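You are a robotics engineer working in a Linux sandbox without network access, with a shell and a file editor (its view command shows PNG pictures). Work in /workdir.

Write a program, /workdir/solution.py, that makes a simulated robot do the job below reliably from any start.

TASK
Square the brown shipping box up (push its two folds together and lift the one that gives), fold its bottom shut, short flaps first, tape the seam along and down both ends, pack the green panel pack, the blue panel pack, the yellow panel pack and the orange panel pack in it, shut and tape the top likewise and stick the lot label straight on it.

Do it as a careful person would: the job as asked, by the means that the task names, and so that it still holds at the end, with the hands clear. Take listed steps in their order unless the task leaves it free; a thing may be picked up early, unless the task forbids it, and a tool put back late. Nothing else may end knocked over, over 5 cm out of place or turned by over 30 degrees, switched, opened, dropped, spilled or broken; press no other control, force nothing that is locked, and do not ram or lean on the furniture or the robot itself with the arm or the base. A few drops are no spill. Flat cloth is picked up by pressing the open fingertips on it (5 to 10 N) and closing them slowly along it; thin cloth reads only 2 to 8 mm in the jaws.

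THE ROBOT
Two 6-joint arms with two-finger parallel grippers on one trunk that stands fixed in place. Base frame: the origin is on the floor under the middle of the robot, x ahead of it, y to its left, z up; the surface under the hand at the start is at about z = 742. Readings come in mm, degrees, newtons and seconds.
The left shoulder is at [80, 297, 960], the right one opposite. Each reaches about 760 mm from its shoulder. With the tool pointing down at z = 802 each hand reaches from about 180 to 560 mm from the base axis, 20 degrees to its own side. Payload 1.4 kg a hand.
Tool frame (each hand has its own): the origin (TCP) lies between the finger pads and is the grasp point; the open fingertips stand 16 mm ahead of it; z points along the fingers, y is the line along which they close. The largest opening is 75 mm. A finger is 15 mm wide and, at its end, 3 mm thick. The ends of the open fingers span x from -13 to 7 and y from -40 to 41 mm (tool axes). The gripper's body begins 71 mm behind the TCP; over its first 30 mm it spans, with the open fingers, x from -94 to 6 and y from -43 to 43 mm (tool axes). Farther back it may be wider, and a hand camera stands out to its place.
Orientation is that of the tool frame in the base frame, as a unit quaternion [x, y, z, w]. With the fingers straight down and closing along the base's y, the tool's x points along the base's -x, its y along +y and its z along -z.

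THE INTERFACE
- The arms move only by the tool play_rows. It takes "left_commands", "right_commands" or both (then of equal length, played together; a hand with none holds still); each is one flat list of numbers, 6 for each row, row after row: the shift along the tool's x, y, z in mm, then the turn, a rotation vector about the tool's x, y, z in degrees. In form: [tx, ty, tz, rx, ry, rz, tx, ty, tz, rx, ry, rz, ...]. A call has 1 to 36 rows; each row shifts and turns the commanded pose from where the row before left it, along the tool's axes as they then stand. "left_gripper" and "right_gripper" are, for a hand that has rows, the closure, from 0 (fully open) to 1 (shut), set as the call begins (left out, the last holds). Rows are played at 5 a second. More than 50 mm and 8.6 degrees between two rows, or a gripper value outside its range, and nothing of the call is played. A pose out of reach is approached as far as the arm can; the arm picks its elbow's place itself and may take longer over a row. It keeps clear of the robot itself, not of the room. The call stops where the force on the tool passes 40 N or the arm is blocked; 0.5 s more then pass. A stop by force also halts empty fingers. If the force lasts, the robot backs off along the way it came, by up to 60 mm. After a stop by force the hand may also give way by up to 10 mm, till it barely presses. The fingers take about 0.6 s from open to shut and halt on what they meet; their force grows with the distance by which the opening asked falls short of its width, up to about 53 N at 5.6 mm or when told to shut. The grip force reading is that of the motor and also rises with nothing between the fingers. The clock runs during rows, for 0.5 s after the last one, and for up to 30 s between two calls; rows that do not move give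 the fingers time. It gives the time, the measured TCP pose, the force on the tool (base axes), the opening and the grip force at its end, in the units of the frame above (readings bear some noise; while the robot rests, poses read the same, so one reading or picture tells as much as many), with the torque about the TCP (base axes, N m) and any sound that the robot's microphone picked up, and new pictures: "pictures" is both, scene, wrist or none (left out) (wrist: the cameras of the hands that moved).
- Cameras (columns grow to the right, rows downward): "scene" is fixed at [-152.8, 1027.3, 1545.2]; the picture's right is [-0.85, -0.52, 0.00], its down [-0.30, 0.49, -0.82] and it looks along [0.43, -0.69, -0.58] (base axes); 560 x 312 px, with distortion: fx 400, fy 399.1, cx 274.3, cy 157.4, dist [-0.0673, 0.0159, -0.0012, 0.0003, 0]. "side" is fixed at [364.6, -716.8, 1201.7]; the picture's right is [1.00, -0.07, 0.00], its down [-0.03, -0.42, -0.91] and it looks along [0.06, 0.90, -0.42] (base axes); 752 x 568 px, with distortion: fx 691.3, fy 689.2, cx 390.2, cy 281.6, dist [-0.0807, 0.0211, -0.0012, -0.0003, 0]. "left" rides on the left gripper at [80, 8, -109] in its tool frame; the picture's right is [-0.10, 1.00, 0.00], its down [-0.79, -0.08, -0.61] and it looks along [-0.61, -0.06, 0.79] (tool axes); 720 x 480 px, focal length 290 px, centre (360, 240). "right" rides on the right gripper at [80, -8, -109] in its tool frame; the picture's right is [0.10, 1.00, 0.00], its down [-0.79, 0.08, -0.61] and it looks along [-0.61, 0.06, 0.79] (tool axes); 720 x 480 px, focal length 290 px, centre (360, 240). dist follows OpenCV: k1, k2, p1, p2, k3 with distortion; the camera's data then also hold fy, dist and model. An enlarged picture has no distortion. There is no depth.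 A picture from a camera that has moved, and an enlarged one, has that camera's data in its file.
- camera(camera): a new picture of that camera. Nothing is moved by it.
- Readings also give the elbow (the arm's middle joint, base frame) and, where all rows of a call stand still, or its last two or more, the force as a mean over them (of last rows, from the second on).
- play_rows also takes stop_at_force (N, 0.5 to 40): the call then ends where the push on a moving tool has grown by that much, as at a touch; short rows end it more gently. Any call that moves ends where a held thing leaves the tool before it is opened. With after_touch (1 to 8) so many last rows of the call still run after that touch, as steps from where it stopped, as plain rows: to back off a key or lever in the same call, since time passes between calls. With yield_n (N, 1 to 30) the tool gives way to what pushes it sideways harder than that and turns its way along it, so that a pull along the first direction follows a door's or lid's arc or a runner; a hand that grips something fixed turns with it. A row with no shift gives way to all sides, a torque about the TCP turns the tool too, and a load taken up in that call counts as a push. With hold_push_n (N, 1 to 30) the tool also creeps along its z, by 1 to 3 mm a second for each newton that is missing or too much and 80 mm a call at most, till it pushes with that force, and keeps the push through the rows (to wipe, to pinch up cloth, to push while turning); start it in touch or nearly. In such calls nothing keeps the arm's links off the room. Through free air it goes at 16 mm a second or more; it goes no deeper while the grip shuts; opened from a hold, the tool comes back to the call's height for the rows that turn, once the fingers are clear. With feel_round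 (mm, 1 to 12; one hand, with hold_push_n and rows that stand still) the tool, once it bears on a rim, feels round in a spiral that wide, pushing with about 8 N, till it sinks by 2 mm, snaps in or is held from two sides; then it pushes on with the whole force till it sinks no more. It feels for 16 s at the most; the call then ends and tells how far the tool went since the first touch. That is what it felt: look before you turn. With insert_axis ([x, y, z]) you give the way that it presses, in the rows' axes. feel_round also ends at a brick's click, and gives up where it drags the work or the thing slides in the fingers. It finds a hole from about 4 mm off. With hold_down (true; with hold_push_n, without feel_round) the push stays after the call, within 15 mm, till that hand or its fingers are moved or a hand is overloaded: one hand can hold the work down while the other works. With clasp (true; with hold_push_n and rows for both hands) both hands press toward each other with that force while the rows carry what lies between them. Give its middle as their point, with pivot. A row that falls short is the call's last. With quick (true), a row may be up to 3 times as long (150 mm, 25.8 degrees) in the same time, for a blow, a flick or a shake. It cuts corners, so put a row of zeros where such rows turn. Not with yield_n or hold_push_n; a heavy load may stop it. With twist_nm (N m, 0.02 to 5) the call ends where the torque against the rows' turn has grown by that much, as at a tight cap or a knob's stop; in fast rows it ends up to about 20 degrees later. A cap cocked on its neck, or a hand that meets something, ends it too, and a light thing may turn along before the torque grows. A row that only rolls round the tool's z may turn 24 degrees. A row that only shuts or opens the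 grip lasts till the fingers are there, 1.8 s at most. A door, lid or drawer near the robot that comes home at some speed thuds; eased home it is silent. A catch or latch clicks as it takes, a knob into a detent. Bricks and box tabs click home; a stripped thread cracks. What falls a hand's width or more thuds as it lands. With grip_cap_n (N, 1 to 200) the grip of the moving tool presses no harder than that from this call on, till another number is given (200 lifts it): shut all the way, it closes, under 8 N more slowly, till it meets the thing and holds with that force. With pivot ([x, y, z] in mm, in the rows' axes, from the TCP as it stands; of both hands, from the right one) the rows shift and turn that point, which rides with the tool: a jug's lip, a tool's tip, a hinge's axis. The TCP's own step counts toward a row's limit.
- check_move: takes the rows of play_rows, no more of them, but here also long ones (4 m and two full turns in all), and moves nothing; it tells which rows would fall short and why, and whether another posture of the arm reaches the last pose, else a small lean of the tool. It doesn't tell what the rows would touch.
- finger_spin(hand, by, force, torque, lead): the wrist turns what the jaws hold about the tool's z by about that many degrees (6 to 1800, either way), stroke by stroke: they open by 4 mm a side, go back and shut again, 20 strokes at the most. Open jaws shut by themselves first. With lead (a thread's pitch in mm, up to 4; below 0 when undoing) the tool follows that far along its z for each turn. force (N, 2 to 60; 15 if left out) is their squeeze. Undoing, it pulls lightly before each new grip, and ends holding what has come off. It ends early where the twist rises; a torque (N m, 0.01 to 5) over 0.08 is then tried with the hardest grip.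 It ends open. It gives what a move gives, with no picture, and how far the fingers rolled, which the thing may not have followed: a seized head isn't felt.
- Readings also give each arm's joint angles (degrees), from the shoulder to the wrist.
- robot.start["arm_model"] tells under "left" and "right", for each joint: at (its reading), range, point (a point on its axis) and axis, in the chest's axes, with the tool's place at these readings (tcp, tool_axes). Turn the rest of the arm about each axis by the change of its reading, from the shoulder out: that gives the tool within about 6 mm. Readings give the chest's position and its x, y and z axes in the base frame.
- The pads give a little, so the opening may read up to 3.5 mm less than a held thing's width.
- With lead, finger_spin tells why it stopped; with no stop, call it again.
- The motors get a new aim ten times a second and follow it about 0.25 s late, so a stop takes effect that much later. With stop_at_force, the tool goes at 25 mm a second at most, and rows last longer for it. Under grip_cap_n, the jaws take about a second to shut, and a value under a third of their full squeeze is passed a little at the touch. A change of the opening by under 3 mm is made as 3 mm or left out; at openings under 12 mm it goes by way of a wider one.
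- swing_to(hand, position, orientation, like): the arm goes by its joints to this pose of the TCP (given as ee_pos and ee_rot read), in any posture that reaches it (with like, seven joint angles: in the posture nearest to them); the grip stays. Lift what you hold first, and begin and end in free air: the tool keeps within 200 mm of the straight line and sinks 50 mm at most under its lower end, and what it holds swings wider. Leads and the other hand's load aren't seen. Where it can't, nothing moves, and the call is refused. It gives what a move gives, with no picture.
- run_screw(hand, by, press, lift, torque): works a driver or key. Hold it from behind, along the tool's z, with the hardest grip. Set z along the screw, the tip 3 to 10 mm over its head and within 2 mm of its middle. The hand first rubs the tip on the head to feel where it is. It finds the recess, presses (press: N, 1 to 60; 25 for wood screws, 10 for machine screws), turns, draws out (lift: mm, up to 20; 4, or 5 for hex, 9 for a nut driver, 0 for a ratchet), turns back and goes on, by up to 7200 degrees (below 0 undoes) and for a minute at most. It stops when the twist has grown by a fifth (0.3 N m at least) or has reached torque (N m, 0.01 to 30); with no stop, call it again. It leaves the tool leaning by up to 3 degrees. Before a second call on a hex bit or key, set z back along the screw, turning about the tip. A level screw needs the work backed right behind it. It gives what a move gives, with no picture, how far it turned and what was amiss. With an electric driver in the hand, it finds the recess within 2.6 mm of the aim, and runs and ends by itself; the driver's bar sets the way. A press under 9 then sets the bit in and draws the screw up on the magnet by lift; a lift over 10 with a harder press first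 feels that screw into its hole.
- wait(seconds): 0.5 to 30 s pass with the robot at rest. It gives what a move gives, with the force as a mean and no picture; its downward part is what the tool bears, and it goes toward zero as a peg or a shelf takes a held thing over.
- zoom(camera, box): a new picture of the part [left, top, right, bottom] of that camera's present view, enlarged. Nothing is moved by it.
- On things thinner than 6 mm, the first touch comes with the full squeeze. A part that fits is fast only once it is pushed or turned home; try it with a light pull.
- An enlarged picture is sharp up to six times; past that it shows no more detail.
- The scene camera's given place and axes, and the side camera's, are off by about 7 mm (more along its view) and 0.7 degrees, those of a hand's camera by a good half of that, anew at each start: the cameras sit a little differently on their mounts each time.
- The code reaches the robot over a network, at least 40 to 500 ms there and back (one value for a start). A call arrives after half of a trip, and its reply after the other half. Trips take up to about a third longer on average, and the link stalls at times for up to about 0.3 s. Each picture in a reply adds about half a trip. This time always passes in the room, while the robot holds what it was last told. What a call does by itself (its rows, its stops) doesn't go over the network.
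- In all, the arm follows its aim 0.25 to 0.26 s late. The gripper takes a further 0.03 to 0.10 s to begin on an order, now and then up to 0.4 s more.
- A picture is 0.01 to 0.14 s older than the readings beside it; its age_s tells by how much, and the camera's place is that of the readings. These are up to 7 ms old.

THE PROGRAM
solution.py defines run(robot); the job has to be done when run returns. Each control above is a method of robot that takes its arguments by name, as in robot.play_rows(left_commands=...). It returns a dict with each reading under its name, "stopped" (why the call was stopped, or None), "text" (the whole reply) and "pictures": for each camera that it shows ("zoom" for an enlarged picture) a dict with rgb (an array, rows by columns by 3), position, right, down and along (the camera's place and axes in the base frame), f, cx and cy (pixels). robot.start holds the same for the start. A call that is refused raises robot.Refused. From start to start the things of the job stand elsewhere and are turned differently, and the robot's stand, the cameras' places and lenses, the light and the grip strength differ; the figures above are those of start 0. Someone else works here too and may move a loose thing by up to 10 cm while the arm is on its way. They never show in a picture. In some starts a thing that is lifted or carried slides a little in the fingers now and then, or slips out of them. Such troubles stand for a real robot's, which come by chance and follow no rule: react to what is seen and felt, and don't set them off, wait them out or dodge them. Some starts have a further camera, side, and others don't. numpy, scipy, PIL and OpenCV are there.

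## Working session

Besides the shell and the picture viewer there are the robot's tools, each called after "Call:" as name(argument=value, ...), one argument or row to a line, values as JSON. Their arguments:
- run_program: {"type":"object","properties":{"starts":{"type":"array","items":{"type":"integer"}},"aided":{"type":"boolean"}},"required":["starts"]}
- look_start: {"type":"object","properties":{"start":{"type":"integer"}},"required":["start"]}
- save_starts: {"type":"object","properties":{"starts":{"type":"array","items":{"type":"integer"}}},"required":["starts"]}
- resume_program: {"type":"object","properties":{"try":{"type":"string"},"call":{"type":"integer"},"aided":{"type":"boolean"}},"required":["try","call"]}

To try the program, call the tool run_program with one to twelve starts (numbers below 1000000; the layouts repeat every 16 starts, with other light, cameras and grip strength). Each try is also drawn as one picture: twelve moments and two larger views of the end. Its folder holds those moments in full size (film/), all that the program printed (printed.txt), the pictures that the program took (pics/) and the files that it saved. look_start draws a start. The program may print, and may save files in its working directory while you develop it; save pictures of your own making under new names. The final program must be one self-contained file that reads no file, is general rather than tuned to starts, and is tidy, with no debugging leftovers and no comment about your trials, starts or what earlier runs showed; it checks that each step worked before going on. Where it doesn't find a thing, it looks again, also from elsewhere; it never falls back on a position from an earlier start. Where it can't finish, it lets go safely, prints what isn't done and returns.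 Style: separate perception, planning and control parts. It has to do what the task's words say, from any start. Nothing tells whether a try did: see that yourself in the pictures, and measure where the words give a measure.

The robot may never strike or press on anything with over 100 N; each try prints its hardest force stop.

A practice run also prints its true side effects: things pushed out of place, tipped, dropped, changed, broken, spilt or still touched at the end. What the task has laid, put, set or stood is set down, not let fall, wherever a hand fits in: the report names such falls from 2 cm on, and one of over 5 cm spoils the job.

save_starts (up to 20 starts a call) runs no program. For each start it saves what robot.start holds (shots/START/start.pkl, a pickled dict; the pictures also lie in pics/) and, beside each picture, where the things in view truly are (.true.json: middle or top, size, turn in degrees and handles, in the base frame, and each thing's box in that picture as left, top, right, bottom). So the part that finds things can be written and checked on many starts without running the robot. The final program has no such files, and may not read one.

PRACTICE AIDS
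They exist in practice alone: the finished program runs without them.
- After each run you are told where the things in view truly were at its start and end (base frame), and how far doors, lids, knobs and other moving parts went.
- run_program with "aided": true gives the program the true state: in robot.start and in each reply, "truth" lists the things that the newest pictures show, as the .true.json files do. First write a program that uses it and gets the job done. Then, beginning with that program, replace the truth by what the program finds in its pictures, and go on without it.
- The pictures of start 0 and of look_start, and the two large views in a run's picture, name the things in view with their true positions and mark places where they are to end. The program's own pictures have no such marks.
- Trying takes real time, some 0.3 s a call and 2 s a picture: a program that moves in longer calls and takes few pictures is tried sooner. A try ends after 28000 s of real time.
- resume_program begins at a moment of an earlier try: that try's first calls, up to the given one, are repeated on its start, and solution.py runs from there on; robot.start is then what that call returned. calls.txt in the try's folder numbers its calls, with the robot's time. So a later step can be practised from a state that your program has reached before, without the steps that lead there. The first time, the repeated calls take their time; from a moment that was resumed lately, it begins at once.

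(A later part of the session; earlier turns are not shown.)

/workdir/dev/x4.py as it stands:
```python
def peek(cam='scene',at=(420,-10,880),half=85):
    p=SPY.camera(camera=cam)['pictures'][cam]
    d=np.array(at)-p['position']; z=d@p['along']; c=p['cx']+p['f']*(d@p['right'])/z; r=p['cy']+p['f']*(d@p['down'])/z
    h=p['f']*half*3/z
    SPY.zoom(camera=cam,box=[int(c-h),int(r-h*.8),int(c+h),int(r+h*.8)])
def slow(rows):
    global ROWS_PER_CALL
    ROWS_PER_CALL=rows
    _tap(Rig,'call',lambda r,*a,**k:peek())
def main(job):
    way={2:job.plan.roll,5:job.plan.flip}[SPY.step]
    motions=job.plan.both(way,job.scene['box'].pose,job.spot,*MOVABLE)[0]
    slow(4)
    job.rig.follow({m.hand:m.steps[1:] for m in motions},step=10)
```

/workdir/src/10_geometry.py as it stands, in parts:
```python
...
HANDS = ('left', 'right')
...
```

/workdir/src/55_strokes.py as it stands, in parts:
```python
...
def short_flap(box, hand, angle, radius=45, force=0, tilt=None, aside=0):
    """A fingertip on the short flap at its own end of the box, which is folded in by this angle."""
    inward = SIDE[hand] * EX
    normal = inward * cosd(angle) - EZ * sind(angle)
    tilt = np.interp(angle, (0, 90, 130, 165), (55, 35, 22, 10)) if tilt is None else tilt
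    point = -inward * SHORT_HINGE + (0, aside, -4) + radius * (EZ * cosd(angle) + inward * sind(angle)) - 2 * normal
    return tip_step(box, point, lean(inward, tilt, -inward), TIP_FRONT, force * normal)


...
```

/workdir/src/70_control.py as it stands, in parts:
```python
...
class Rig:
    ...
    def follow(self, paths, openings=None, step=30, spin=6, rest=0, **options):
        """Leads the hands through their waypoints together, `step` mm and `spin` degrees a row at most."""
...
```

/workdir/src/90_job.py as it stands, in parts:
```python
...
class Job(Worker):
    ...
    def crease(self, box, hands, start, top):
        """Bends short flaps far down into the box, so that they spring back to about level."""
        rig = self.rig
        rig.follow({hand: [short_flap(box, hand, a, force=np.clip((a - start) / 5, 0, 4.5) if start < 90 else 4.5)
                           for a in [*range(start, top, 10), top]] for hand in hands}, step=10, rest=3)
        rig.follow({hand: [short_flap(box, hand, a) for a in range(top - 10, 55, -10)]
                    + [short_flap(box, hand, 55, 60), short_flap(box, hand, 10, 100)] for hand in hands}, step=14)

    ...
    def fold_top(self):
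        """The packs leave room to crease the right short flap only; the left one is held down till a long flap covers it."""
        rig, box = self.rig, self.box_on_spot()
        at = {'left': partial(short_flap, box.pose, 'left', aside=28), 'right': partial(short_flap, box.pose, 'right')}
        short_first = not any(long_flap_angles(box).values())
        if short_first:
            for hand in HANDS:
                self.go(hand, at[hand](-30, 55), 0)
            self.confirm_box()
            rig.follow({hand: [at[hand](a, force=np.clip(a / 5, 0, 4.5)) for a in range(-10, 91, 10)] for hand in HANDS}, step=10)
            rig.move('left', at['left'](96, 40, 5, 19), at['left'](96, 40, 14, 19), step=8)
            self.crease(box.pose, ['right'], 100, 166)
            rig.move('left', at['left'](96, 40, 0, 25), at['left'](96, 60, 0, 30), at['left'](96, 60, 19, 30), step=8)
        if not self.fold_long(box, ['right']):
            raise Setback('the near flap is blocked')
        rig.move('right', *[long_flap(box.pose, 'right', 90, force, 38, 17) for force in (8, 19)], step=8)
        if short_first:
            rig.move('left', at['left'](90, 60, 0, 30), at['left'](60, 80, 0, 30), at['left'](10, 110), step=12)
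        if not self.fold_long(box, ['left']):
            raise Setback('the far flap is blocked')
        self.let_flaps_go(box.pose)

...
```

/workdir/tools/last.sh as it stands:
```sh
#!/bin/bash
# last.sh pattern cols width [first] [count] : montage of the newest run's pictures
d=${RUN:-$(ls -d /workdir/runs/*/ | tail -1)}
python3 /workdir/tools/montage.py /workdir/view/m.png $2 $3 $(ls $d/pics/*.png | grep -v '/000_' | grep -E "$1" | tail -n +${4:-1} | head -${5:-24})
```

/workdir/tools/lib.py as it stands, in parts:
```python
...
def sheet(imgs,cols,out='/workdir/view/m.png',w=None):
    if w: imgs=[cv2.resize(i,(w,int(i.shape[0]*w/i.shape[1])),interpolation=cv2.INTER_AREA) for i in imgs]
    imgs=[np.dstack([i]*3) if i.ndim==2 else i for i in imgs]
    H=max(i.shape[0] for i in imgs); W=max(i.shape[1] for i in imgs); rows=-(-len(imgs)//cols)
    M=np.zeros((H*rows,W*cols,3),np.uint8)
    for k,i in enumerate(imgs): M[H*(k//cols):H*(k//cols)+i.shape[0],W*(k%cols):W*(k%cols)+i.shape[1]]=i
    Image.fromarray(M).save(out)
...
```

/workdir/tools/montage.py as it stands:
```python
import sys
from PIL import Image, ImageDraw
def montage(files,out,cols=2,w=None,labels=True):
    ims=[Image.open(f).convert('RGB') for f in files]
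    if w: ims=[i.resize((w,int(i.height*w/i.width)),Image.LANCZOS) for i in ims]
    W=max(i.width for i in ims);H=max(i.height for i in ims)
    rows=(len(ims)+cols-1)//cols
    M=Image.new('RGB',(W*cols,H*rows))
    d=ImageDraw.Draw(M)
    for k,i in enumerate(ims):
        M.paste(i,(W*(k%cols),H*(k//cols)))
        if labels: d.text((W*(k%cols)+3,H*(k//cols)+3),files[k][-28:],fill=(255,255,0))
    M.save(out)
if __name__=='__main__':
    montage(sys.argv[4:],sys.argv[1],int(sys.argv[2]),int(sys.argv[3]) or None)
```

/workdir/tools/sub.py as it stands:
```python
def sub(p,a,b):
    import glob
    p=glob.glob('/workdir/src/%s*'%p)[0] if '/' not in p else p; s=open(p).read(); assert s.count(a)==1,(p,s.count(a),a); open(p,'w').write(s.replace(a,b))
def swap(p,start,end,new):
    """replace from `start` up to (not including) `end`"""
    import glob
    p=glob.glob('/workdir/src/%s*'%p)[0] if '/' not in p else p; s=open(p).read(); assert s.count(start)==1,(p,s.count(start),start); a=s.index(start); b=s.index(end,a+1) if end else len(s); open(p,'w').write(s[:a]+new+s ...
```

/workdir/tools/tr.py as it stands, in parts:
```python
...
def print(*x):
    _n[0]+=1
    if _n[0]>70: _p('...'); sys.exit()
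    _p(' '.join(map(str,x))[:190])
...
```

```bash
cd /workdir; python3 tools/tr.py 90 165 200 214 -t gun -h -a | cut -c1-190;  python3 tools/tr.py 90 179 620 632 -t gun -h -a| cut -c1-190; cat tools/slips.py; python3 tools/slips.py 72 | cut -c1-170
```

```text
200 364s tape>take>check_load    gun(462,-503,769)y49 t0
       load True [42.8  0.1 -2. ]
201 366s tape>take R  r[485,-485,828] F[4,-2,-5] w21.8 gun(458,-503,822)y49 t1
202 368s tape R  r[484,-484,916] F[0,1,-4] w21.8 gun(458,-504,911)y49 t1
203 369s check_gun>check_load>look R  r[485,-484,917] F[0,0,-4] w21.8 gun(458,-504,912)y49 t1
204 369s tape>check_gun>check_load    
       load True [42.6  0.3 -1.9] | need look at the work 20.0
205 370s face>go>travel L  l[365,91,1037] F[1,-2,0] w74.9 
206 371s see_box>watch_box>look L  l[364,91,1038] F[1,0,1] w74.9 
207 371s tape>see_box>watch_box    
       see box [418.2   0.4 919.4] -44.9 [-1.2 79.8 76.6 50.4 45.6] share 1.0 doubt 1.73 | need hold the box for taping 18.17
208 379s lay_tape>go>travel R  r[555,-154,1129] F[0,-1,1] w0.0  stopped:stopped in row 33 (right hand): the held thing left the tool; the comm
       PRINT Trying again: a move was stopped in row 33 (right hand): the held thing left the tool.
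209 381s recover LR  l[357,105,1085] F[-1,0,-1] w74.9 r[531,-178,1136] F[3,-1,1] w0.0 
       need look at the work 20.0
210 382s face>go>travel L  l[363,90,1037] F[0,0,1] w74.9 
       need look at the work 20.0
211 383s go>travel>resync    
212 386s face>go>travel R  r[367,-89,1049] F[0,0,-1] w74.9 
213 386s see_box>watch_box>look LR  l[363,90,1037] F[1,-1,0] w74.9 r[367,-89,1049] F[0,0,-1] w74.9 
214 386s box_on_spot>see_box>watch_box    
       see box [374.9  44.1 921.5] -49.6 [ 1.8 78.7 80.8 49.7 48.6] share 0.98 doubt 0.49 | need turn the box 19.41
620 1192s tape>take>settle R  r[247,-600,770] F[-1,0,-1] w74.1 gun(212,-592,769)y2 t0
621 1193s tape>take>settle R  r[248,-600,771] F[1,-2,-1] w74.1 
622 1195s tape>take>grip R  r[247,-600,771] F[0,0,-1] w21.9 gun(212,-591,769)y1 t0
623 1196s take>check_load>look R  r[247,-600,771] F[0,1,-1] w21.9 
624 1196s tape>take>check_load    
       load True [42.3 -0.2 -3. ]
625 1198s tape>take R  r[246,-601,824] F[-1,0,-5] w21.9 gun(210,-592,821)y2 t0
626 1200s tape R  r[254,-604,923] F[0,-1,-2] w0.0 gun(155,-669,773)y7 t2 stopped:stopped in row 7 (right hand): the held thing left the tool; the comma
       PRINT Trying again: a move was stopped in row 7 (right hand): the held thing left the tool.
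627 1202s recover LR  l[326,45,1054] F[-2,1,-2] w75.0 r[252,-603,970] F[0,1,-1] w0.0 gun(154,-670,769)y7 t0
       need look at the work 20.0
628 1203s face>go>travel L  l[335,31,1013] F[0,0,1] w75.0 
       need look at the work 20.0
629 1204s go>travel>resync    
630 1211s face>go>travel R  r[336,-147,1019] F[2,0,1] w75.0 
631 1212s see_box>watch_box>look LR  l[335,31,1013] F[0,0,1] w75.0 r[336,-147,1019] F[1,-1,1] w75.0 
632 1212s box_on_spot>see_box>watch_box    
       see box [393.1 -52.2 844.8] -49.4 [-2.2 77.7 78.6 53.  49. ] share 0.93 doubt 0.6
exec(open('/workdir/tools/lib.py').read())
for d in sorted(glob.glob('/workdir/runs/*_start*')):
    run,st=os.path.basename(d).split('_start')
    if int(run)<int(sys.argv[1]) or not os.path.exists(d+'/log.pkl'): continue
    L=load(run,st)
    for k,e in enumerate(L):
        if 'left the tool' in (e.get('stopped') or '') and e['what']=='play_rows':
            h='left' if 'left hand' in e['stopped'] else 'right'
            print(run,st,e['n'],'>'.join(e['where']),e['stopped'][8:18],e['args'].get(h+'_commands'),np.round(L[k-1][h+'_ee_pos']),np.round(e[h+'_ee_pos']),e.get('heard',''))
072 71 159 stand_up>move_box>make_room>move_pack>take_pack>take in row 7 ( 7 [314. 170. 772.] [313. 170. 828.] 
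073 69 370 pack>go>travel in row 10  28 [ 354. -387.  829.] [ 457. -243.  940.] thud
073 94 337 pack>take_pack>take in row 7 ( 7 [419. 408. 777.] [418. 405. 832.] 
075 89 255 tape>turn_gun>set_down>go>travel in row 11  19 [ 383. -379.  821.] [ 371. -376.  831.] 
075 92 168 tape>turn_gun>take in row 8 ( 8 [ 426. -458.  768.] [ 431. -458.  828.] 
081 84 134 stand_up>move_box>make_room>move_pack>take_pack>take in row 4 ( 7 [383. 132. 777.] [382. 128. 802.] 
083 100 126 stand_up>move_box>make_room>move_pack>take_pack>take in row 4 ( 7 [307. 126. 777.] [302. 129. 797.] 
083 110 79 square>lay_sleeve_out>make_room>move_pack>take_pack>take in row 4 ( 7 [ 347. -403.  760.] [ 340. -400.  780.] 
083 110 436 pack>take_pack>take in row 7 ( 7 [ 343. -371.  772.] [ 338. -369.  827.] 
083 110 599 tape>lay_tape>go>travel in row 28  30 [ 396. -513.  907.] [ 561. -188. 1063.] rip, snap, thud
083 111 584 recover in row 6 ( 7 [ 350. -457.  821.] [ 356. -466.  860.] 
083 96 351 pack>go>travel in row 6 ( 26 [ 318. -212.  829.] [ 365. -209.  892.] 
083 96 396 pack>go>travel in row 7 ( 25 [ 340. -212.  826.] [ 389. -212.  906.] 
084 132 136 stand_up>move_box>make_room>move_pack>take_pack>take in row 4 ( 7 [308. 127. 777.] [305. 131. 798.] 
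084 134 306 pack>put_in>take_pack>take in row 7 ( 7 [477. 361. 774.] [474. 359. 830.] 
084 134 440 pack>put_in>take_pack>take in row 7 ( 7 [ 515. -333.  778.] [ 515. -333.  835.] 
084 137 320 pack>put_in>move_pack>take_pack>take in row 6 ( 7 [374. 298. 773.] [378. 298. 820.] 
084 141 282 pack>put_in>take_pack>take in row 7 ( 7 [421. 203. 774.] [422. 204. 828.] 
087 151 293 recover>set_down>go>travel in row 26  36 [ 225.  150. 1087.] [ 491. -194. 1015.] thud
087 163 372 pack>put_in>go>travel in row 6 ( 36 [236. 254. 829.] [250. 249. 912.] thud
090 165 208 tape>lay_tape>go>travel in row 33  33 [ 485. -484.  917.] [ 555. -154. 1129.] thud
090 169 414 pack>put_in>go>travel in row 11  36 [ 256. -256.  829.] [ 311. -224.  948.] thud
090 179 383 pack>put_in>take_pack>take in row 7 ( 7 [277. 343. 774.] [275. 342. 831.] 
090 179 626 tape in row 7 ( 7 [ 246. -601.  824.] [ 254. -604.  923.] 
```

```bash
cd /workdir && python3 - <<'E'
exec(open('/workdir/tools/lib.py').read())
ims=[]
for st in (165,179):
    for f in sorted(glob.glob(f'runs/090_start{st}/film/*'))[-1:]: ims.append(np.array(Image.open(f).convert('RGB')))
    ims.append(np.array(Image.open(sorted(glob.glob(f'runs/090_start{st}/pics/*scene.png'),key=lambda f:int(os.path.basename(f).split('_')[0]))[-1]).convert('RGB')))
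print([i.shape for i in ims])
sheet(ims,2,w=640)
E
```

```text
[(400, 640, 3), (312, 560, 3), (400, 640, 3), (312, 560, 3)]
```

View /workdir/view/m.png

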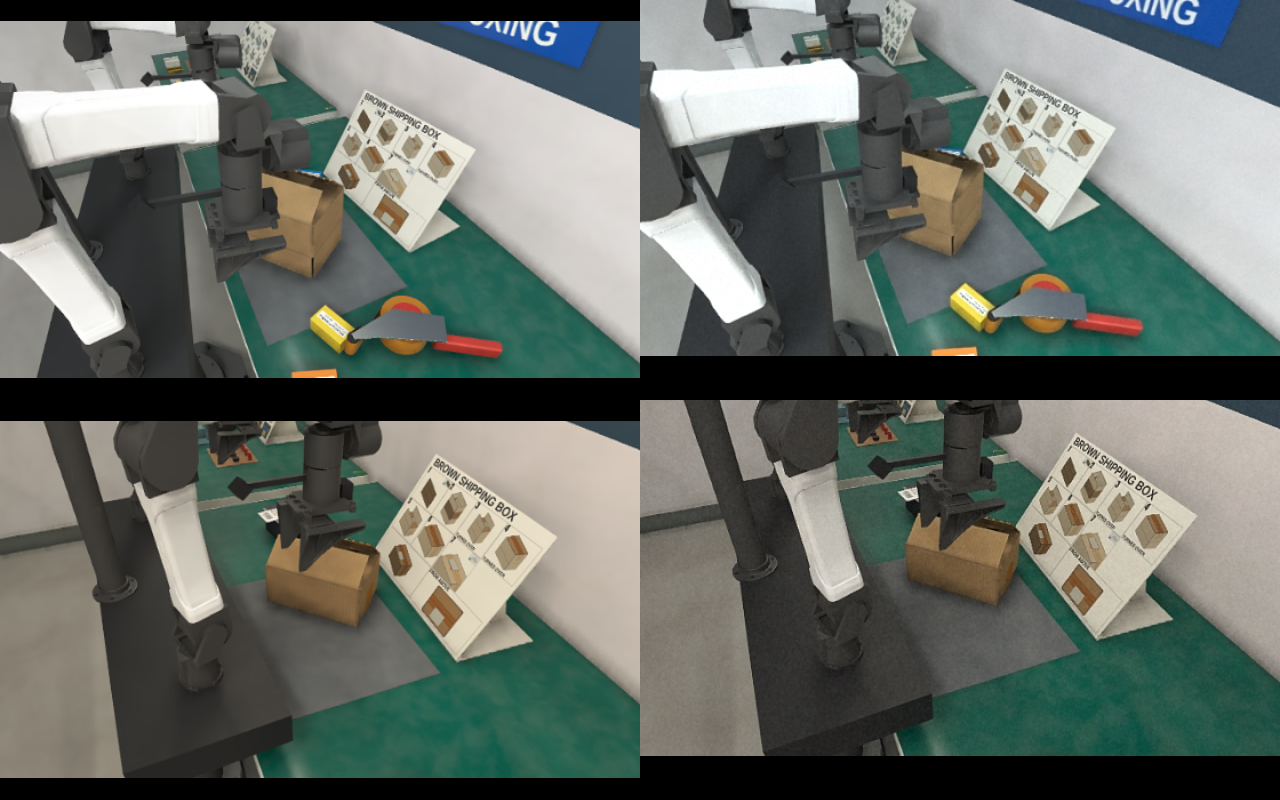

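```bash
cd /workdir && python3 tools/tr.py 90 167 @2 200 -t box -h | cut -c1-190 | head -30; for s in 164 165 166 168 169 170 171 172 173 178 179; do python3 tools/tr.py 90 $s @2 @2 -t box | grep "stand_up>move_box>perform" | cut -c1-120; done
```

```text
122 279s square>see_box>watch_box    box(428,-121,744)y-107 t0 w87 B0/-0/0/0 T0/-0/0/0
       see box [ 426.6 -120.8  741.9] -106.7 [88.] share 0.82 doubt 0.51 | STEP 2 stand it bottom up
126 283s stand_up>see_box>watch_box    
       see box [ 425.8 -122.   741.3] -106.9 [88.2] share 0.81 doubt 0.55
       need stand the box up 7.8
       need grip the green panel pack 20.0
129 288s move_pack>take_pack>take    
       see green [315.1 169.8 780.1] 103.0 [] share 1.0 doubt 1.42
135 298s take_pack>take>check_load    
       load True [ 6.  -0.  -5.9]
136 301s move_pack>take_pack>take L  l[311,172,827] F[1,-1,-3] w45.4 
       need put the green panel pack aside 20.0
139 304s move_pack>set_down>check_load    
       load True [ 5.6 -0.  -6.6]
146 313s make_room>move_pack>set_down    
       see green [299.7 217.9 780.2] 116.1 [] share 1.0 doubt 1.38 | need grip the blue panel pack 20.0
149 318s move_pack>take_pack>take    
       see blue [548.4  87.4 779.7] 170.4 [] share 1.0 doubt 1.13
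158 332s take_pack>take>check_load    
       load True [ 6.  -0.6 -6.2]
159 335s move_pack>take_pack>take L  l[544,90,828] F[4,-1,-2] w45.8 
       need put the blue panel pack aside 20.0
162 342s move_pack>set_down>check_load    
       load True [ 5.  -0.5 -5.4]
169 352s make_room>move_pack>set_down    
       see blue [498.3 359.4 779.8] -171.4 [] share 1.0 doubt 0.97
173 365s move_box>perform>confirm_box    
       conf [ 432.3 -127.5  743.1] -103.1 [90.] share 0.83 doubt 1.27
174 375s stand_up>move_box>perform LR  l[408,153,887] F[-2,-1,1] w61.7 r[412,-111,878] F[1,-1,0] w62.5 mid(395,18,868)y-87 t90 w87 B0/-0/0/0 T0/-0/0/2
179 385s stand_up>see_box>watch_box    
118 277s stand_up>move_box>perform LR   mid(348,-52,868)y-95 t90 w86 B0/-0/0/0 T-0/-0/0/1
114 226s stand_up>move_box>perform LR   mid(424,-4,868)y-90 t90 w88 B-0/-0/1/-0 T-0/-0/0/1
130 280s stand_up>move_box>perform LR   mid(408,-22,868)y-93 t90 w89 B-0/-0/0/0 T-0/-0/0/1
112 237s stand_up>move_box>perform LR   mid(378,-42,868)y-95 t90 w88 B-0/-0/0/-0 T-0/-0/0/1
146 296s stand_up>move_box>perform LR   mid(393,-2,868)y-91 t90 w88 B-0/-0/0/0 T0/-0/0/1
121 249s stand_up>move_box>perform LR   mid(422,-14,868)y-91 t90 w85 B-0/-0/0/0 T0/-0/0/0
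130 296s stand_up>move_box>perform LR   mid(396,-40,868)y-98 t90 w91 B-0/-0/0/-0 T-0/-0/0/1
143 303s stand_up>move_box>perform LR   mid(394,-20,868)y-94 t90 w89 B0/-0/0/0 T0/-0/0/1
103 268s stand_up>move_box>perform LR   mid(392,-21,868)y-91 t90 w86 B-0/-0/0/0 T0/-0/0/0
202 444s stand_up>move_box>perform LR   mid(382,-58,868)y-98 t90 w87 B0/-0/0/0 T0/-0/0/1
107 249s stand_up>move_box>perform LR   box(428,-89,744)y-105 t0 w87 B0/-0/0/0 T-0/-0/0/0
116 280s stand_up>move_box>perform LR   mid(394,-56,868)y-97 t90 w87 B0/-0/0/0 T-0/-0/0/0
```

```bash
cd /workdir && python3 tools/tr.py 90 167 174 192 -t box -h -a | cut -c1-190 | head -34; python3 tools/tr.py 90 164 112 123 -t box -h | cut -c1-190; cat src/60_clearance.py
```

```text
174 375s stand_up>move_box>perform LR  l[408,153,887] F[-2,-1,1] w61.7 r[412,-111,878] F[1,-1,0] w62.5 mid(395,18,868)y-87 t90 w87 B0/-0/0/0 T0/-0/0/2
175 376s stand_up>move_box>perform LR  l[409,169,888] F[-2,-1,0] w61.7 r[414,-127,878] F[-4,2,0] w62.5 
       need look at the work 20.0
176 380s face>go>travel L  l[330,118,1056] F[-2,0,-1] w74.7 
       need look at the work 20.0
177 384s face>go>travel R  r[331,-80,1058] F[-2,0,0] w74.5 
178 385s see_box>watch_box>look LR  l[330,118,1056] F[-1,1,-1] w74.7 r[331,-80,1058] F[-1,0,-1] w74.5 
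179 385s stand_up>see_box>watch_box    
       see box [394.4  15.6 917.8] -86.6 [ 0.5 -2.6 -3.6  0.  -1.6] share 0.96 doubt 1.03
       STEP 3 fold the bottom shut
       need look at the work 20.0
180 387s face>go>travel L  l[330,114,1056] F[0,0,0] w74.7 
       need look at the work 20.0
181 388s face>go>travel R  r[331,-82,1060] F[3,2,2] w74.5 
182 389s see_box>watch_box>look LR  l[330,114,1056] F[0,1,0] w74.7 r[331,-82,1060] F[0,0,0] w74.5 
183 389s box_on_spot>see_box>watch_box    
       see box [395.   15.  917.5] -87.3 [ 0.8 -3.2 -3.   0.  -1.7] share 0.96 doubt 0.96
184 393s fold_bottom>go>travel L  l[385,165,975] F[-1,0,1] w0.0 
185 396s fold_bottom>go>travel R  r[395,-136,974] F[2,1,2] w0.0 
186 397s fold_bottom>confirm_box>look LR  l[385,164,975] F[0,-1,0] w0.0 r[395,-136,974] F[-1,0,0] w0.0 
187 397s fold_bottom>confirm_box    
       conf [395.   19.6 920. ] -84.1 [-2.1  3.5 -8.3  0.7 -1.3] share 1.0 doubt 0.67
188 405s fold_bottom>crease LR  l[386,113,935] F[-5,5,23] w0.0 r[410,-79,935] F[-1,-2,17] w0.0 mid(396,18,868)y-38 t90 w19 B3/2/-2/-2 T0/-0/0/2
189 410s fold_bottom>crease LR  l[388,117,1025] F[0,-1,-1] w0.0 r[395,-90,1022] F[-2,-1,-1] w0.0 mid(366,16,868)y-28 t90 w52 B1/1/-0/-0 T0/-0/0/-1
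       need look at the work 20.0
190 413s face>go>travel L  l[333,113,1056] F[2,-1,2] w74.7 mid(366,16,868)y-28 t90 w52 B1/1/-0/-0 T0/-0/-0/-1
       need look at the work 20.0
191 416s face>go>travel R  r[330,-84,1060] F[2,1,2] w74.8 
192 417s see_box>watch_box>look LR  l[333,113,1056] F[0,0,1] w74.7 r[330,-84,1059] F[0,0,1] w74.8 
112 252s see_box>watch_box>look LR  l[386,9,1004] F[1,0,1] w74.8 r[383,-172,1014] F[0,-1,-1] w74.5 box(442,-77,744)y-103 t0 w87 B0/-0/0/0 T-0/-0/0/0
113 252s stand_up>see_box>watch_box    
       see box [441.3 -75.8 738.6] -102.7 [87.5] share 0.79 doubt 0.52 | need stand the box up 4.36
117 267s move_box>perform>confirm_box    
       conf [443.2 -78.7 743.1] -98.6 [91.2] share 0.82 doubt 0.88
118 277s stand_up>move_box>perform LR  l[420,84,880] F[-2,-1,0] w61.8 r[373,-206,878] F[-1,1,0] w61.6 mid(348,-52,868)y-95 t90 w86 B0/-0/0/0 T-0/-0/0/1
122 285s stand_up>see_box>watch_box    
       see box [350.5 -54.7 917.6] -96.2 [ 2.8 -2.   0.2  1.8  1.2] share 0.86 doubt 1.33 | STEP 3 fold the bottom shut
# ======================================================================================
# Planning: clearance and free routes
# ======================================================================================

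HAND_PART, UPPER_ARM_PART = slice(-18), slice(-7, None)       # of an arm's spheres


@lru_cache(maxsize=64)
def hand_spheres(opening):
    """The hand as spheres (x, y, z, radius) in the tool frame."""
    layers = ((12, (-9, 3), 4), (2, (-19, -8, 2), 5), (-12, (-31, -15, 0), 7), (-28, (-45, -24, -3), 9),
              (-44, (-60, -42, -23, -5), 11), (-58, (-76, -53, -30, -7), 13))
    fingers = [(x, side * (opening / 2 + .9 * r), z, r) for side in (-1, 1) for z, xs, r in layers for x in xs]
    body = [(x, y, -86, 19) for x in (-78, -55, -33, -10) for y in (-27, 0, 27)] + [(-44, 0, z, 34) for z in (-118, -142, -166)]
    camera = [(x, 0, -114, 10) for x in (10, 26, 42, 58)] + [(82, 0, -112, 22)]
    return np.array(fingers + body + camera, float)


class Body:
    """An arm with its hand, and with what that holds, as spheres."""

    def __init__(self, arm, opening, load=None):
        self.arm = arm
        self.hand = hand_spheres(opening) if load is None else np.vstack([hand_spheres(opening), load])
        self.radii = np.r_[self.hand[:, 3], [36] * 4, [33] * 7, 56, [45] * 6]

    def centres(self, q):
        tool, points, directions = self.arm.chain(q + self.arm.errors[:6])
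        wrist = tool @ (-HAND_OFFSET, 0, -HAND_LENGTH)
        forearm = turn(directions[2], np.degrees(np.arctan2(60, 245))) @ (points[3] - points[2]) * 245 / FOREARM
        return self.arm.errors[6:9] + np.vstack([
            tool @ self.hand[:, :3], wrist + np.outer((50, 72), unit(points[4] - wrist)),
            points[3] + np.outer((-10, 10), directions[3]), points[3] - np.outer(np.linspace(.12, 1, 7), forearm),
            points[1] + np.outer(np.linspace(0, 1, 7), points[2] - points[1])])

    def spheres(self, q):
        return np.column_stack([self.centres(q), self.radii])


def distances(spheres, others):
    return (cdist(spheres[:, :3], others[:, :3]) - others[:, 3]).min(1) - spheres[:, 3]


def apart(spheres, others):
    return distances(spheres, others).min()


class Space:
    """What a moving arm has to keep clear of: blocks, and spheres of the other arm."""

    def __init__(self, blocks, spheres=None):
        self.R, self.half = np.array([b.pose.R for b in blocks]), np.array([b.half for b in blocks])[:, None]
        self.origin = np.array([b.pose.p @ b.pose.R for b in blocks])[:, None]
        self.spheres = spheres

    def gaps(self, spheres):
        """Each sphere's distance to the nearest obstacle."""
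        out = np.abs(spheres[:, :3] @ self.R - self.origin) - self.half
        gaps = (np.linalg.norm(np.maximum(out, 0), axis=2) + np.minimum(out.max(2), 0)).min(0) - spheres[:, 3]
        return gaps if self.spheres is None else np.minimum(gaps, distances(spheres, self.spheres))

    def arm_gaps(self, spheres):
        """The same for an arm's spheres, whose hand also has to keep off its own upper arm."""
        gaps = self.gaps(spheres)
        gaps[HAND_PART] = np.minimum(gaps[HAND_PART], distances(spheres[HAND_PART], spheres[UPPER_ARM_PART]))
        return gaps

    def clearance(self, body, q):
        return self.arm_gaps(body.spheres(q)).min()


def find_route(body, space, start, goal):
    """Joint angles to pass, in straight joint moves, so as to get from start to goal with as wide a berth as there is."""
    for margin, widening in ((22, .25), (15, .08), (8, 0)):
        route = search_route(body, space, start, goal, margin, widening)
        if route:
            return route
    raise Setback('there is no free way for the %s arm' % body.arm.hand)


def search_route(body, space, start, goal, margin, widening):
    """Grows routes from both ends, whose clearance widens with the distance from them up to a margin; None if they never meet."""
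    ends = [(s[:, :3], space.arm_gaps(s) - 2) for s in (body.spheres(start), body.spheres(goal))]
    weights = vec(7, 7, 6, 4, 3, 2)       # rough mm per degree

    def free(q):
        spheres = body.spheres(q)
        needs = [gaps + widening * np.linalg.norm(spheres[:, :3] - centres, axis=1) for centres, gaps in ends]
        return (space.arm_gaps(spheres) >= np.minimum(np.minimum(*needs), margin)).all()

    def passable(a, b):
        count = int(np.linalg.norm((b - a) * weights) / 14) + 1
        order = np.argsort(np.arange(count) * .618 % 1)[::-1]
        return all(free(a + (b - a) * (k + .5) / count) for k in order)

    def shortened(route):
        if len(route) < 3:
            return route
        skip = next(k for k in range(len(route) - 1, 0, -1) if k == 1 or passable(route[0], route[k]))
        return route[:1] + shortened(route[skip:])

    if passable(start, goal):
        return [goal]
    random = np.random.default_rng(0)
    trees = [[[start]], [[goal]]]
    for attempt in range(1500):
        grown, other = trees[attempt % 2], trees[1 - attempt % 2]
        spread = vec(15, 20, 20, 25, 25, 25) * random.uniform(.2, 1 + attempt / 200)
        aim = start + (goal - start) * random.random() + spread * random.normal(size=6)
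        if attempt % 50 < 2:
            aim = body.arm.angles_for(body.arm.pose_at(grown[0][0]).moved(EZ * 90))[0]
        aim = np.clip(aim, *(JOINT_RANGE + (4, -4)).T)
        branch = min(grown, key=lambda b: np.linalg.norm((b[-1] - aim) * weights))
        new = branch[-1] + (aim - branch[-1]) / max(1, np.linalg.norm((aim - branch[-1]) * weights) / random.uniform(40, 200))
        if not (free(new) and passable(branch[-1], new)):
            continue
        grown.append(branch + [new])
        for meeting in (other[0], min(other, key=lambda b: np.linalg.norm((b[-1] - new) * weights))):
            if passable(new, meeting[-1]):
                route = grown[-1] + meeting[::-1]
                return shortened(route[::-1] if attempt % 2 else route)[1:]
    return None
```

```bash
cd /workdir && sed -e '/^def main/,$d' dev/x4.py > dev/x6.py && cat >> dev/x6.py <<'E'
def main(job):
    box=job.scene['box'].pose; start,top=-10,166
    slow(2)
    job.rig.follow({hand: [short_flap(box, hand, a, force=np.clip((a - start) / 5, 0, 4.5)) for a in range(start, 61, 10)] for hand in HANDS}, step=10)
E
./build.py 90_167:187 dev/x6.py
```

```text
resume 090_start167 call 187 step 3
```

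Call:
resume_program(
  try="090_start167",
  call=187,
  aided=true,
)

```text
start 167: the program ran to its end; ended at 412 s after 18 calls; force stops 0; side effects: lot carton left bottom is still touched; lot carton right bottom is still touched; picture: runs/091_start167/film.png
truly, at the start (base frame, mm): brown shipping box middle [363.0, -91.0, 744.0], turned -82.0 degrees; green panel pack middle [317.0, 171.0, 760.0], turned 103.0 degrees; brown shipping box inside top [319.0, -96.0, 820.0], turned -82.0 degrees; blue panel pack middle [550.0, 85.0, 760.0], turned -9.0 degrees; yellow panel pack middle [388.0, -400.0, 761.0], turned 53.0 degrees; orange panel pack middle [596.0, -414.0, 761.0], turned -40.0 degrees; lot label middle [493.0, 214.0, 815.0], turned -74.0 degrees; red tape gun middle [430.0, -578.0, 769.0], turned -22.0 degrees; brown shipping box right bottom flap middle [303.0, -285.0, 746.0], turned to -0.0 degrees (shut 90.0, open 0.0); label feeder middle [529.0, 224.0, 777.0], turned -74.0 degrees; brown shipping box right wall middle [387.0, -274.0, 746.0], turned to 2.0 degrees (shut 90.0, open 0.0); brown shipping box back bottom flap middle [294.0, -251.0, 753.0], turned to 0.0 degrees (shut 90.0, open 0.0); brown shipping box back wall middle [383.0, -239.0, 753.0], turned to 178.0 degrees (shut 90.0, open 0.0); brown shipping box right top flap middle [471.0, -263.0, 746.0], turned to -0.0 degrees (shut 90.0, open 0.0); brown shipping box back top flap middle [471.0, -228.0, 753.0], turned to 0.0 degrees (shut 90.0, open 0.0)
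truly, at the end (base frame, mm): brown shipping box middle [316.0, 25.0, 869.0], turned -42.0 degrees; green panel pack middle [302.0, 220.0, 760.0], turned 116.0 degrees; brown shipping box inside top [367.0, 82.0, 914.0], turned -42.0 degrees; blue panel pack middle [500.0, 359.0, 760.0], turned 8.0 degrees; yellow panel pack middle [281.0, -442.0, 760.0], turned 57.0 degrees; orange panel pack middle [596.0, -414.0, 761.0], turned -40.0 degrees; lot label middle [493.0, 214.0, 815.0], turned -74.0 degrees; brown shipping box left bottom flap middle [310.0, 90.0, 954.0], turned to 3.3 degrees (shut 90.0, open 0.0); brown shipping box right bottom flap middle [473.0, -58.0, 953.0], turned to 2.2 degrees (shut 90.0, open 0.0); brown shipping box front bottom flap middle [315.0, 24.0, 958.0], turned to -1.4 degrees (shut 90.0, open 0.0); brown shipping box back bottom flap middle [467.0, 8.0, 958.0], turned to -0.4 degrees (shut 90.0, open 0.0); brown shipping box left wall middle [310.0, 93.0, 869.0], turned to 34.6 degrees (shut 90.0, open 0.0); brown shipping box right wall middle [473.0, -58.0, 868.0], turned to 34.6 degrees (shut 90.0, open 0.0); brown shipping box back wall middle [467.0, 9.0, 869.0], turned to 145.4 degrees (shut 90.0, open 0.0); brown shipping box left top flap middle [310.0, 93.0, 785.0], turned to 0.0 degrees (shut 90.0, open 0.0); brown shipping box right top flap middle [473.0, -58.0, 784.0], turned to -0.0 degrees (shut 90.0, open 0.0)
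truly, parts that move: brown shipping box right bottom flap turns from 90 (shut) to 0 (open) degrees: -0 at the start, -0 to 10.3 on the way, 2.2 at the end; brown shipping box right wall turns from 90 (shut) to 0 (open) degrees: 2 at the start, 2 to 135 on the way, 34.6 at the end; brown shipping box back bottom flap turns from 90 (shut) to 0 (open) degrees: 0 at the start, -0.4 to 0 on the way, -0.4 at the end; brown shipping box back wall turns from 90 (shut) to 0 (open) degrees: 178 at the start, 45 to 178 on the way, 145.4 at the end; brown shipping box right top flap turns from 90 (shut) to 0 (open) degrees: -0 at the start, -0 to -0 on the way, -0 at the end; brown shipping box back top flap turns from 90 (shut) to 0 (open) degrees: 0 at the start, 0 to 1.6 on the way, 1.6 at the end; brown shipping box front bottom flap turns from 90 (shut) to 0 (open) degrees: 0 at the start, -1.4 to 0 on the way, -1.4 at the end; brown shipping box front top flap turns from 90 (shut) to 0 (open) degrees: 0 at the start, 0 to 0.3 on the way, 0.3 at the end
```

```bash
cd /workdir && python3 tools/tr.py 91 167 -t box -h | grep -v peek | cut -c1-190; tools/last.sh 'zoom' 3 400
```

```text
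187 398s __init__    mid(395,18,868)y-87 t90 w87 B0/-0/0/0 T0/-0/0/2
191 402s main LR  l[387,140,973] F[0,1,-1] w0.0 r[397,-112,972] F[-2,-1,-1] w0.0 mid(394,15,868)y-86 t90 w87 B3/2/0/0 T0/-0/0/2
194 404s main LR  l[388,131,975] F[0,2,0] w0.0 r[395,-102,972] F[-2,-3,-1] w0.0 mid(398,16,868)y-81 t90 w81 B11/10/0/0 T0/-0/0/2
197 406s main LR  l[385,110,975] F[-1,1,-1] w0.0 r[392,-81,975] F[0,-1,1] w0.0 mid(402,12,868)y-53 t90 w49 B4/3/-1/-0 T0/-0/0/2
200 408s main LR  l[385,99,962] F[-2,2,0] w0.0 r[395,-65,975] F[2,-2,4] w0.0 mid(398,14,868)y-48 t90 w38 B4/3/-1/-0 T0/-0/0/2
203 411s main LR  l[384,93,946] F[1,1,0] w0.0 r[394,-61,948] F[-1,-1,0] w0.0 mid(392,18,869)y-42 t90 w34 B3/2/-1/-0 T0/-0/0/2
```

View /workdir/view/m.png

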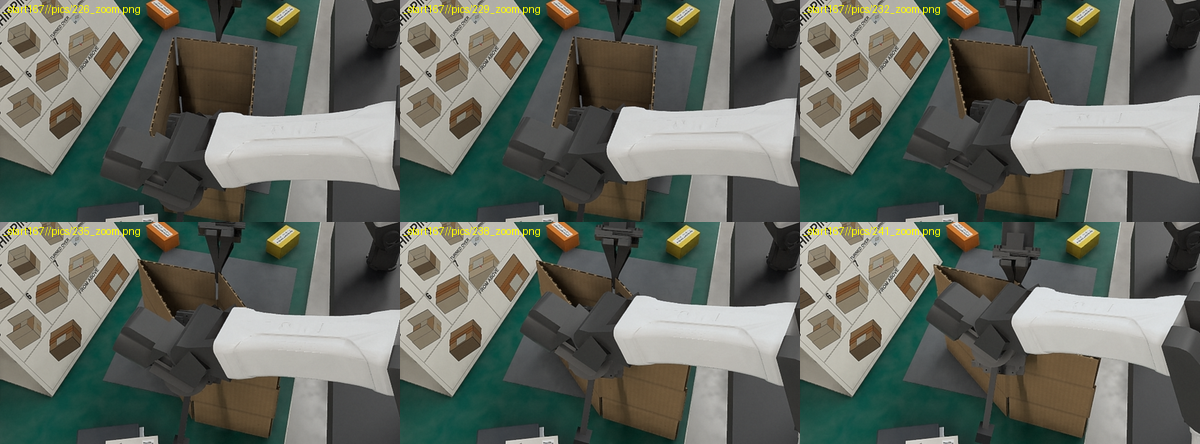

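```bash
cd /workdir && cat > /tmp/e.py <<'E'
exec(open('/workdir/tools/sub.py').read())
sub('55',"np.interp(angle, (0, 90, 130, 165), (55, 35, 22, 10))","np.interp(angle, (-30, -10, 10, 40, 90, 130, 165), (55, 72, 72, 50, 35, 22, 10))")
sub('55','"""A fingertip on the short flap at its own end of the box, which is folded in by this angle."""','"""A fingertip on the short flap at its own end, folded in by this angle; it meets it squarely, lest the open box shear away."""')
sub('90',"short_flap(box, hand, 10, 100)] for hand","short_flap(box, hand, 10, 100, 0, 53)] for hand")
sub('90',"at['left'](10, 110), step=12)","at['left'](10, 110, 0, 53), step=12)")
E
python3 /tmp/e.py; ./build.py 90_167:187 dev/x6.py
```

```text
resume 090_start167 call 187 step 3
```

Call:
resume_program(
  try="090_start167",
  call=187,
  aided=true,
)

```text
start 167: the program ran to its end; ended at 416 s after 24 calls; force stops 0; side effects: lot carton left bottom is still touched; lot carton right bottom is still touched; picture: runs/092_start167/film.png
truly, at the start (base frame, mm): brown shipping box middle [363.0, -91.0, 744.0], turned -82.0 degrees; green panel pack middle [317.0, 171.0, 760.0], turned 103.0 degrees; brown shipping box inside top [319.0, -96.0, 820.0], turned -82.0 degrees; blue panel pack middle [550.0, 85.0, 760.0], turned -9.0 degrees; yellow panel pack middle [388.0, -400.0, 761.0], turned 53.0 degrees; orange panel pack middle [596.0, -414.0, 761.0], turned -40.0 degrees; lot label middle [493.0, 214.0, 815.0], turned -74.0 degrees; red tape gun middle [430.0, -578.0, 769.0], turned -22.0 degrees; brown shipping box right bottom flap middle [303.0, -285.0, 746.0], turned to -0.0 degrees (shut 90.0, open 0.0); label feeder middle [529.0, 224.0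, 777.0], turned -74.0 degrees; brown shipping box right wall middle [387.0, -274.0, 746.0], turned to 2.0 degrees (shut 90.0, open 0.0); brown shipping box back bottom flap middle [294.0, -251.0, 753.0], turned to 0.0 degrees (shut 90.0, open 0.0); brown shipping box back wall middle [383.0, -239.0, 753.0], turned to 178.0 degrees (shut 90.0, open 0.0); brown shipping box right top flap middle [471.0, -263.0, 746.0], turned to -0.0 degrees (shut 90.0, open 0.0); brown shipping box back top flap middle [471.0, -228.0, 753.0], turned to 0.0 degrees (shut 90.0, open 0.0)
truly, at the end (base frame, mm): brown shipping box middle [316.0, 25.0, 868.0], turned -43.0 degrees; green panel pack middle [302.0, 220.0, 760.0], turned 116.0 degrees; blue panel pack middle [500.0, 359.0, 760.0], turned 8.0 degrees; yellow panel pack middle [281.0, -442.0, 760.0], turned 57.0 degrees; orange panel pack middle [596.0, -414.0, 761.0], turned -40.0 degrees; lot label middle [493.0, 214.0, 815.0], turned -74.0 degrees; brown shipping box left bottom flap middle [312.0, 92.0, 953.0], turned to 1.9 degrees (shut 90.0, open 0.0); brown shipping box right bottom flap middle [472.0, -59.0, 953.0], turned to 1.7 degrees (shut 90.0, open 0.0); brown shipping box back bottom flap middle [468.0, 8.0, 957.0], turned to -0.7 degrees (shut 90.0, open 0.0); brown shipping box front bottom flap middle [316.0, 24.0, 957.0], turned to -1.3 degrees (shut 90.0, open 0.0); brown shipping box left wall middle [312.0, 93.0, 868.0], turned to 35.3 degrees (shut 90.0, open 0.0); brown shipping box right wall middle [473.0, -60.0, 868.0], turned to 35.3 degrees (shut 90.0, open 0.0); brown shipping box back wall middle [468.0, 8.0, 869.0], turned to 144.7 degrees (shut 90.0, open 0.0); brown shipping box left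 top flap middle [312.0, 93.0, 784.0], turned to 0.0 degrees (shut 90.0, open 0.0); brown shipping box right top flap middle [472.0, -60.0, 784.0], turned to -0.0 degrees (shut 90.0, open 0.0); brown shipping box front top flap middle [316.0, 25.0, 780.0], turned to -0.0 degrees (shut 90.0, open 0.0)
truly, parts that move: brown shipping box right bottom flap turns from 90 (shut) to 0 (open) degrees: -0 at the start, -0 to 7.2 on the way, 1.7 at the end; brown shipping box right wall turns from 90 (shut) to 0 (open) degrees: 2 at the start, 2 to 86.8 on the way, 35.3 at the end; brown shipping box back bottom flap turns from 90 (shut) to 0 (open) degrees: 0 at the start, -0.7 to 0 on the way, -0.7 at the end; brown shipping box back wall turns from 90 (shut) to 0 (open) degrees: 178 at the start, 93.2 to 178 on the way, 144.7 at the end; brown shipping box right top flap turns from 90 (shut) to 0 (open) degrees: -0 at the start, -0 to -0 on the way, -0 at the end; brown shipping box back top flap turns from 90 (shut) to 0 (open) degrees: 0 at the start, 0 to 1.4 on the way, 1.4 at the end; brown shipping box left bottom flap turns from 90 (shut) to 0 (open) degrees: 0 at the start, 0 to 8.1 on the way, 1.9 at the end; brown shipping box left wall turns from 90 (shut) to 0 (open) degrees: 86.8 at the start, 33.4 to 86.8 on the way, 35.3 at the end
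```

```bash
cd /workdir && python3 tools/tr.py 92 167 -t box -h | grep -v peek | cut -c1-190; ./build.py 90_164:117 dev/x4.py
```

```text
187 398s __init__    mid(395,18,868)y-87 t90 w87 B0/-0/0/0 T0/-0/0/2
191 402s main LR  l[386,144,968] F[1,1,-1] w0.0 r[396,-115,968] F[1,-1,0] w0.0 mid(394,16,868)y-86 t90 w87 B0/-0/0/0 T0/-0/0/2
194 404s main LR  l[387,135,970] F[3,2,0] w0.0 r[395,-106,968] F[0,-3,0] w0.0 mid(394,15,869)y-86 t90 w86 B8/7/0/0 T0/-0/0/1
197 406s main LR  l[383,121,968] F[-1,0,-1] w0.0 r[390,-92,966] F[1,-1,0] w0.0 mid(408,12,868)y-57 t90 w57 B3/2/-1/-1 T0/-0/0/1
200 408s main LR  l[384,113,967] F[1,2,0] w0.0 r[392,-83,968] F[1,-1,1] w0.0 mid(401,12,868)y-51 t90 w50 B3/2/-1/-1 T0/-0/0/1
203 410s main LR  l[385,105,964] F[-2,1,-2] w0.0 r[394,-74,969] F[0,-1,0] w0.0 mid(398,12,868)y-48 t90 w44 B3/2/-1/-1 T0/-0/0/1
206 413s main LR  l[384,97,953] F[-2,2,-1] w0.0 r[396,-63,969] F[0,-3,5] w0.0 mid(395,15,868)y-45 t90 w37 B3/2/-1/-1 T0/-0/-0/1
209 415s main LR  l[384,95,945] F[-1,0,0] w0.0 r[397,-57,966] F[1,0,6] w0.0 mid(394,16,868)y-43 t90 w33 B2/2/-1/-1 T0/-0/-0/1
resume 090_start164 call 117 step 2
```

Call:
resume_program(
  try="090_start164",
  call=117,
  aided=true,
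)

```text
start 164: the program ran to its end; ended at 289 s after 27 calls; force stops 0; side effects: none; picture: runs/093_start164/film.png
truly, at the start (base frame, mm): brown shipping box middle [442.0, -61.0, 744.0], turned -100.0 degrees; green panel pack middle [276.0, 236.0, 760.0], turned 158.0 degrees; brown shipping box inside top [398.0, -53.0, 820.0], turned -100.0 degrees; blue panel pack middle [307.0, 132.0, 761.0], turned 107.0 degrees; yellow panel pack middle [411.0, -356.0, 761.0], turned -177.0 degrees; orange panel pack middle [556.0, -378.0, 761.0], turned -34.0 degrees; lot label middle [433.0, 298.0, 815.0], turned -97.0 degrees; brown shipping box left bottom flap middle [365.0, -12.0, 750.0], turned to 0.0 degrees (shut 90.0, open 0.0); red tape gun middle [502.0, -519.0, 769.0], turned -5.0 degrees; brown shipping box front bottom flap middle [354.0, -46.0, 744.0], turned to 0.0 degrees (shut 90.0, open 0.0); brown shipping box left wall middle [448.0, -27.0, 750.0], turned to 2.0 degrees (shut 90.0, open 0.0); brown shipping box back bottom flap middle [328.0, -193.0, 753.0], turned to 0.0 degrees (shut 90.0, open 0.0); label feeder middle [471.0, 294.0, 777.0], turned -97.0 degrees; brown shipping box right bottom flap middle [326.0, -228.0, 746.0], turned to -0.0 degrees (shut 90.0, open 0.0); brown shipping box right wall middle [409.0, -244.0, 746.0], turned to 2.0 degrees (shut 90.0, open 0.0); brown shipping box left top flap middle [532.0, -42.0, 750.0], turned to 0.0 degrees (shut 90.0, open 0.0)
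truly, at the end (base frame, mm): brown shipping box middle [297.0, -42.0, 868.0], turned -97.0 degrees; green panel pack middle [276.0, 236.0, 760.0], turned 158.0 degrees; brown shipping box inside top [373.0, -51.0, 913.0], turned -97.0 degrees; blue panel pack middle [307.0, 132.0, 761.0], turned 107.0 degrees; yellow panel pack middle [341.0, -399.0, 760.0], turned 161.0 degrees; orange panel pack middle [556.0, -378.0, 761.0], turned -34.0 degrees; lot label middle [433.0, 298.0, 815.0], turned -97.0 degrees; brown shipping box right wall middle [359.0, -167.0, 868.0], turned to 86.5 degrees (shut 90.0, open 0.0); brown shipping box left wall middle [386.0, 55.0, 868.0], turned to 86.5 degrees (shut 90.0, open 0.0); brown shipping box right bottom flap middle [359.0, -167.0, 953.0], turned to -0.0 degrees (shut 90.0, open 0.0); brown shipping box left bottom flap middle [386.0, 55.0, 953.0], turned to 0.0 degrees (shut 90.0, open 0.0); brown shipping box left top flap middle [386.0, 55.0, 784.0], turned to -0.0 degrees (shut 90.0, open 0.0); brown shipping box right top flap middle [359.0, -167.0, 784.0], turned to -0.0 degrees (shut 90.0, open 0.0); brown shipping box back wall middle [448.0, -69.0, 868.0], turned to 93.5 degrees (shut 90.0, open 0.0); brown shipping box back bottom flap middle [448.0, -69.0, 957.0], turned to 0.0 degrees (shut 90.0, open 0.0); brown shipping box back top flap middle [447.0, -69.0, 780.0], turned to 1.3 degrees (shut 90.0, open 0.0)
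truly, parts that move: brown shipping box left bottom flap turns from 90 (shut) to 0 (open) degrees: 0 at the start, 0 to 0 on the way, 0 at the end; brown shipping box front bottom flap turns from 90 (shut) to 0 (open) degrees: 0 at the start, 0 to 0.1 on the way, 0.1 at the end; brown shipping box left wall turns from 90 (shut) to 0 (open) degrees: 2 at the start, 2 to 135 on the way, 86.5 at the end; brown shipping box back bottom flap turns from 90 (shut) to 0 (open) degrees: 0 at the start, 0 to 0 on the way, 0 at the end; brown shipping box right bottom flap turns from 90 (shut) to 0 (open) degrees: -0 at the start, -0 to -0 on the way, -0 at the end; brown shipping box right wall turns from 90 (shut) to 0 (open) degrees: 2 at the start, 2 to 135 on the way, 86.5 at the end; brown shipping box left top flap turns from 90 (shut) to 0 (open) degrees: 0 at the start, 0 to 0 on the way, -0 at the end; brown shipping box back wall turns from 90 (shut) to 0 (open) degrees: 178 at the start, 45 to 178 on the way, 93.5 at the end
```

```bash
cd /workdir && python3 tools/tr.py 93 164 -t box -h | grep -v peek | cut -c1-190
```

```text
117 268s __init__    box(442,-77,744)y-103 t0 w87 B0/-0/0/0 T-0/-0/0/0
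118 270s main LR  l[462,48,850] F[0,1,1] w61.8 r[399,-201,849] F[0,-2,2] w61.8 box(443,-74,744)y-103 t0 w88 B0/-0/0/0 T-0/-0/0/0
121 272s main LR  l[459,47,858] F[2,5,-2] w61.8 r[398,-200,860] F[-1,-4,-1] w61.6 box(438,-73,751)y-103 t3 w87 B0/-0/0/0 T-0/-0/0/0
124 274s main LR  l[453,49,889] F[4,6,-3] w61.8 r[394,-198,890] F[-1,-5,-1] w61.6 box(405,-65,784)y-102 t18 w87 B0/-0/0/0 T-0/-0/0/0
127 277s main LR  l[444,53,916] F[-3,4,0] w61.8 r[392,-196,916] F[-2,-3,-2] w61.6 box(364,-55,826)y-101 t40 w87 B0/-0/0/0 T-0/-0/0/0
130 279s main LR  l[435,56,925] F[-1,6,0] w61.8 r[389,-194,925] F[-3,-4,-1] w61.6 mid(392,-63,898)y-99 t67 w87 B0/-0/0/0 T-0/-0/0/0
133 282s main LR  l[426,60,915] F[3,7,-1] w61.8 r[382,-191,913] F[-2,-4,-1] w61.6 mid(378,-60,897)y-98 t87 w87 B0/-0/0/0 T-0/-0/0/0
136 284s main LR  l[418,64,890] F[0,5,1] w61.8 r[377,-188,887] F[-2,-5,0] w61.6 mid(370,-56,880)y-98 t101 w87 B0/-0/0/0 T-0/-0/0/2
139 286s main LR  l[417,66,882] F[0,1,0] w61.8 r[376,-188,879] F[0,-1,-1] w61.6 mid(372,-56,869)y-97 t90 w86 B0/-0/0/0 T-0/-0/0/1
142 288s main LR  l[420,86,880] F[-4,-1,0] w61.8 r[373,-206,879] F[-1,1,0] w61.6 mid(372,-56,868)y-97 t90 w86 B0/-0/0/0 T-0/-0/0/1
```

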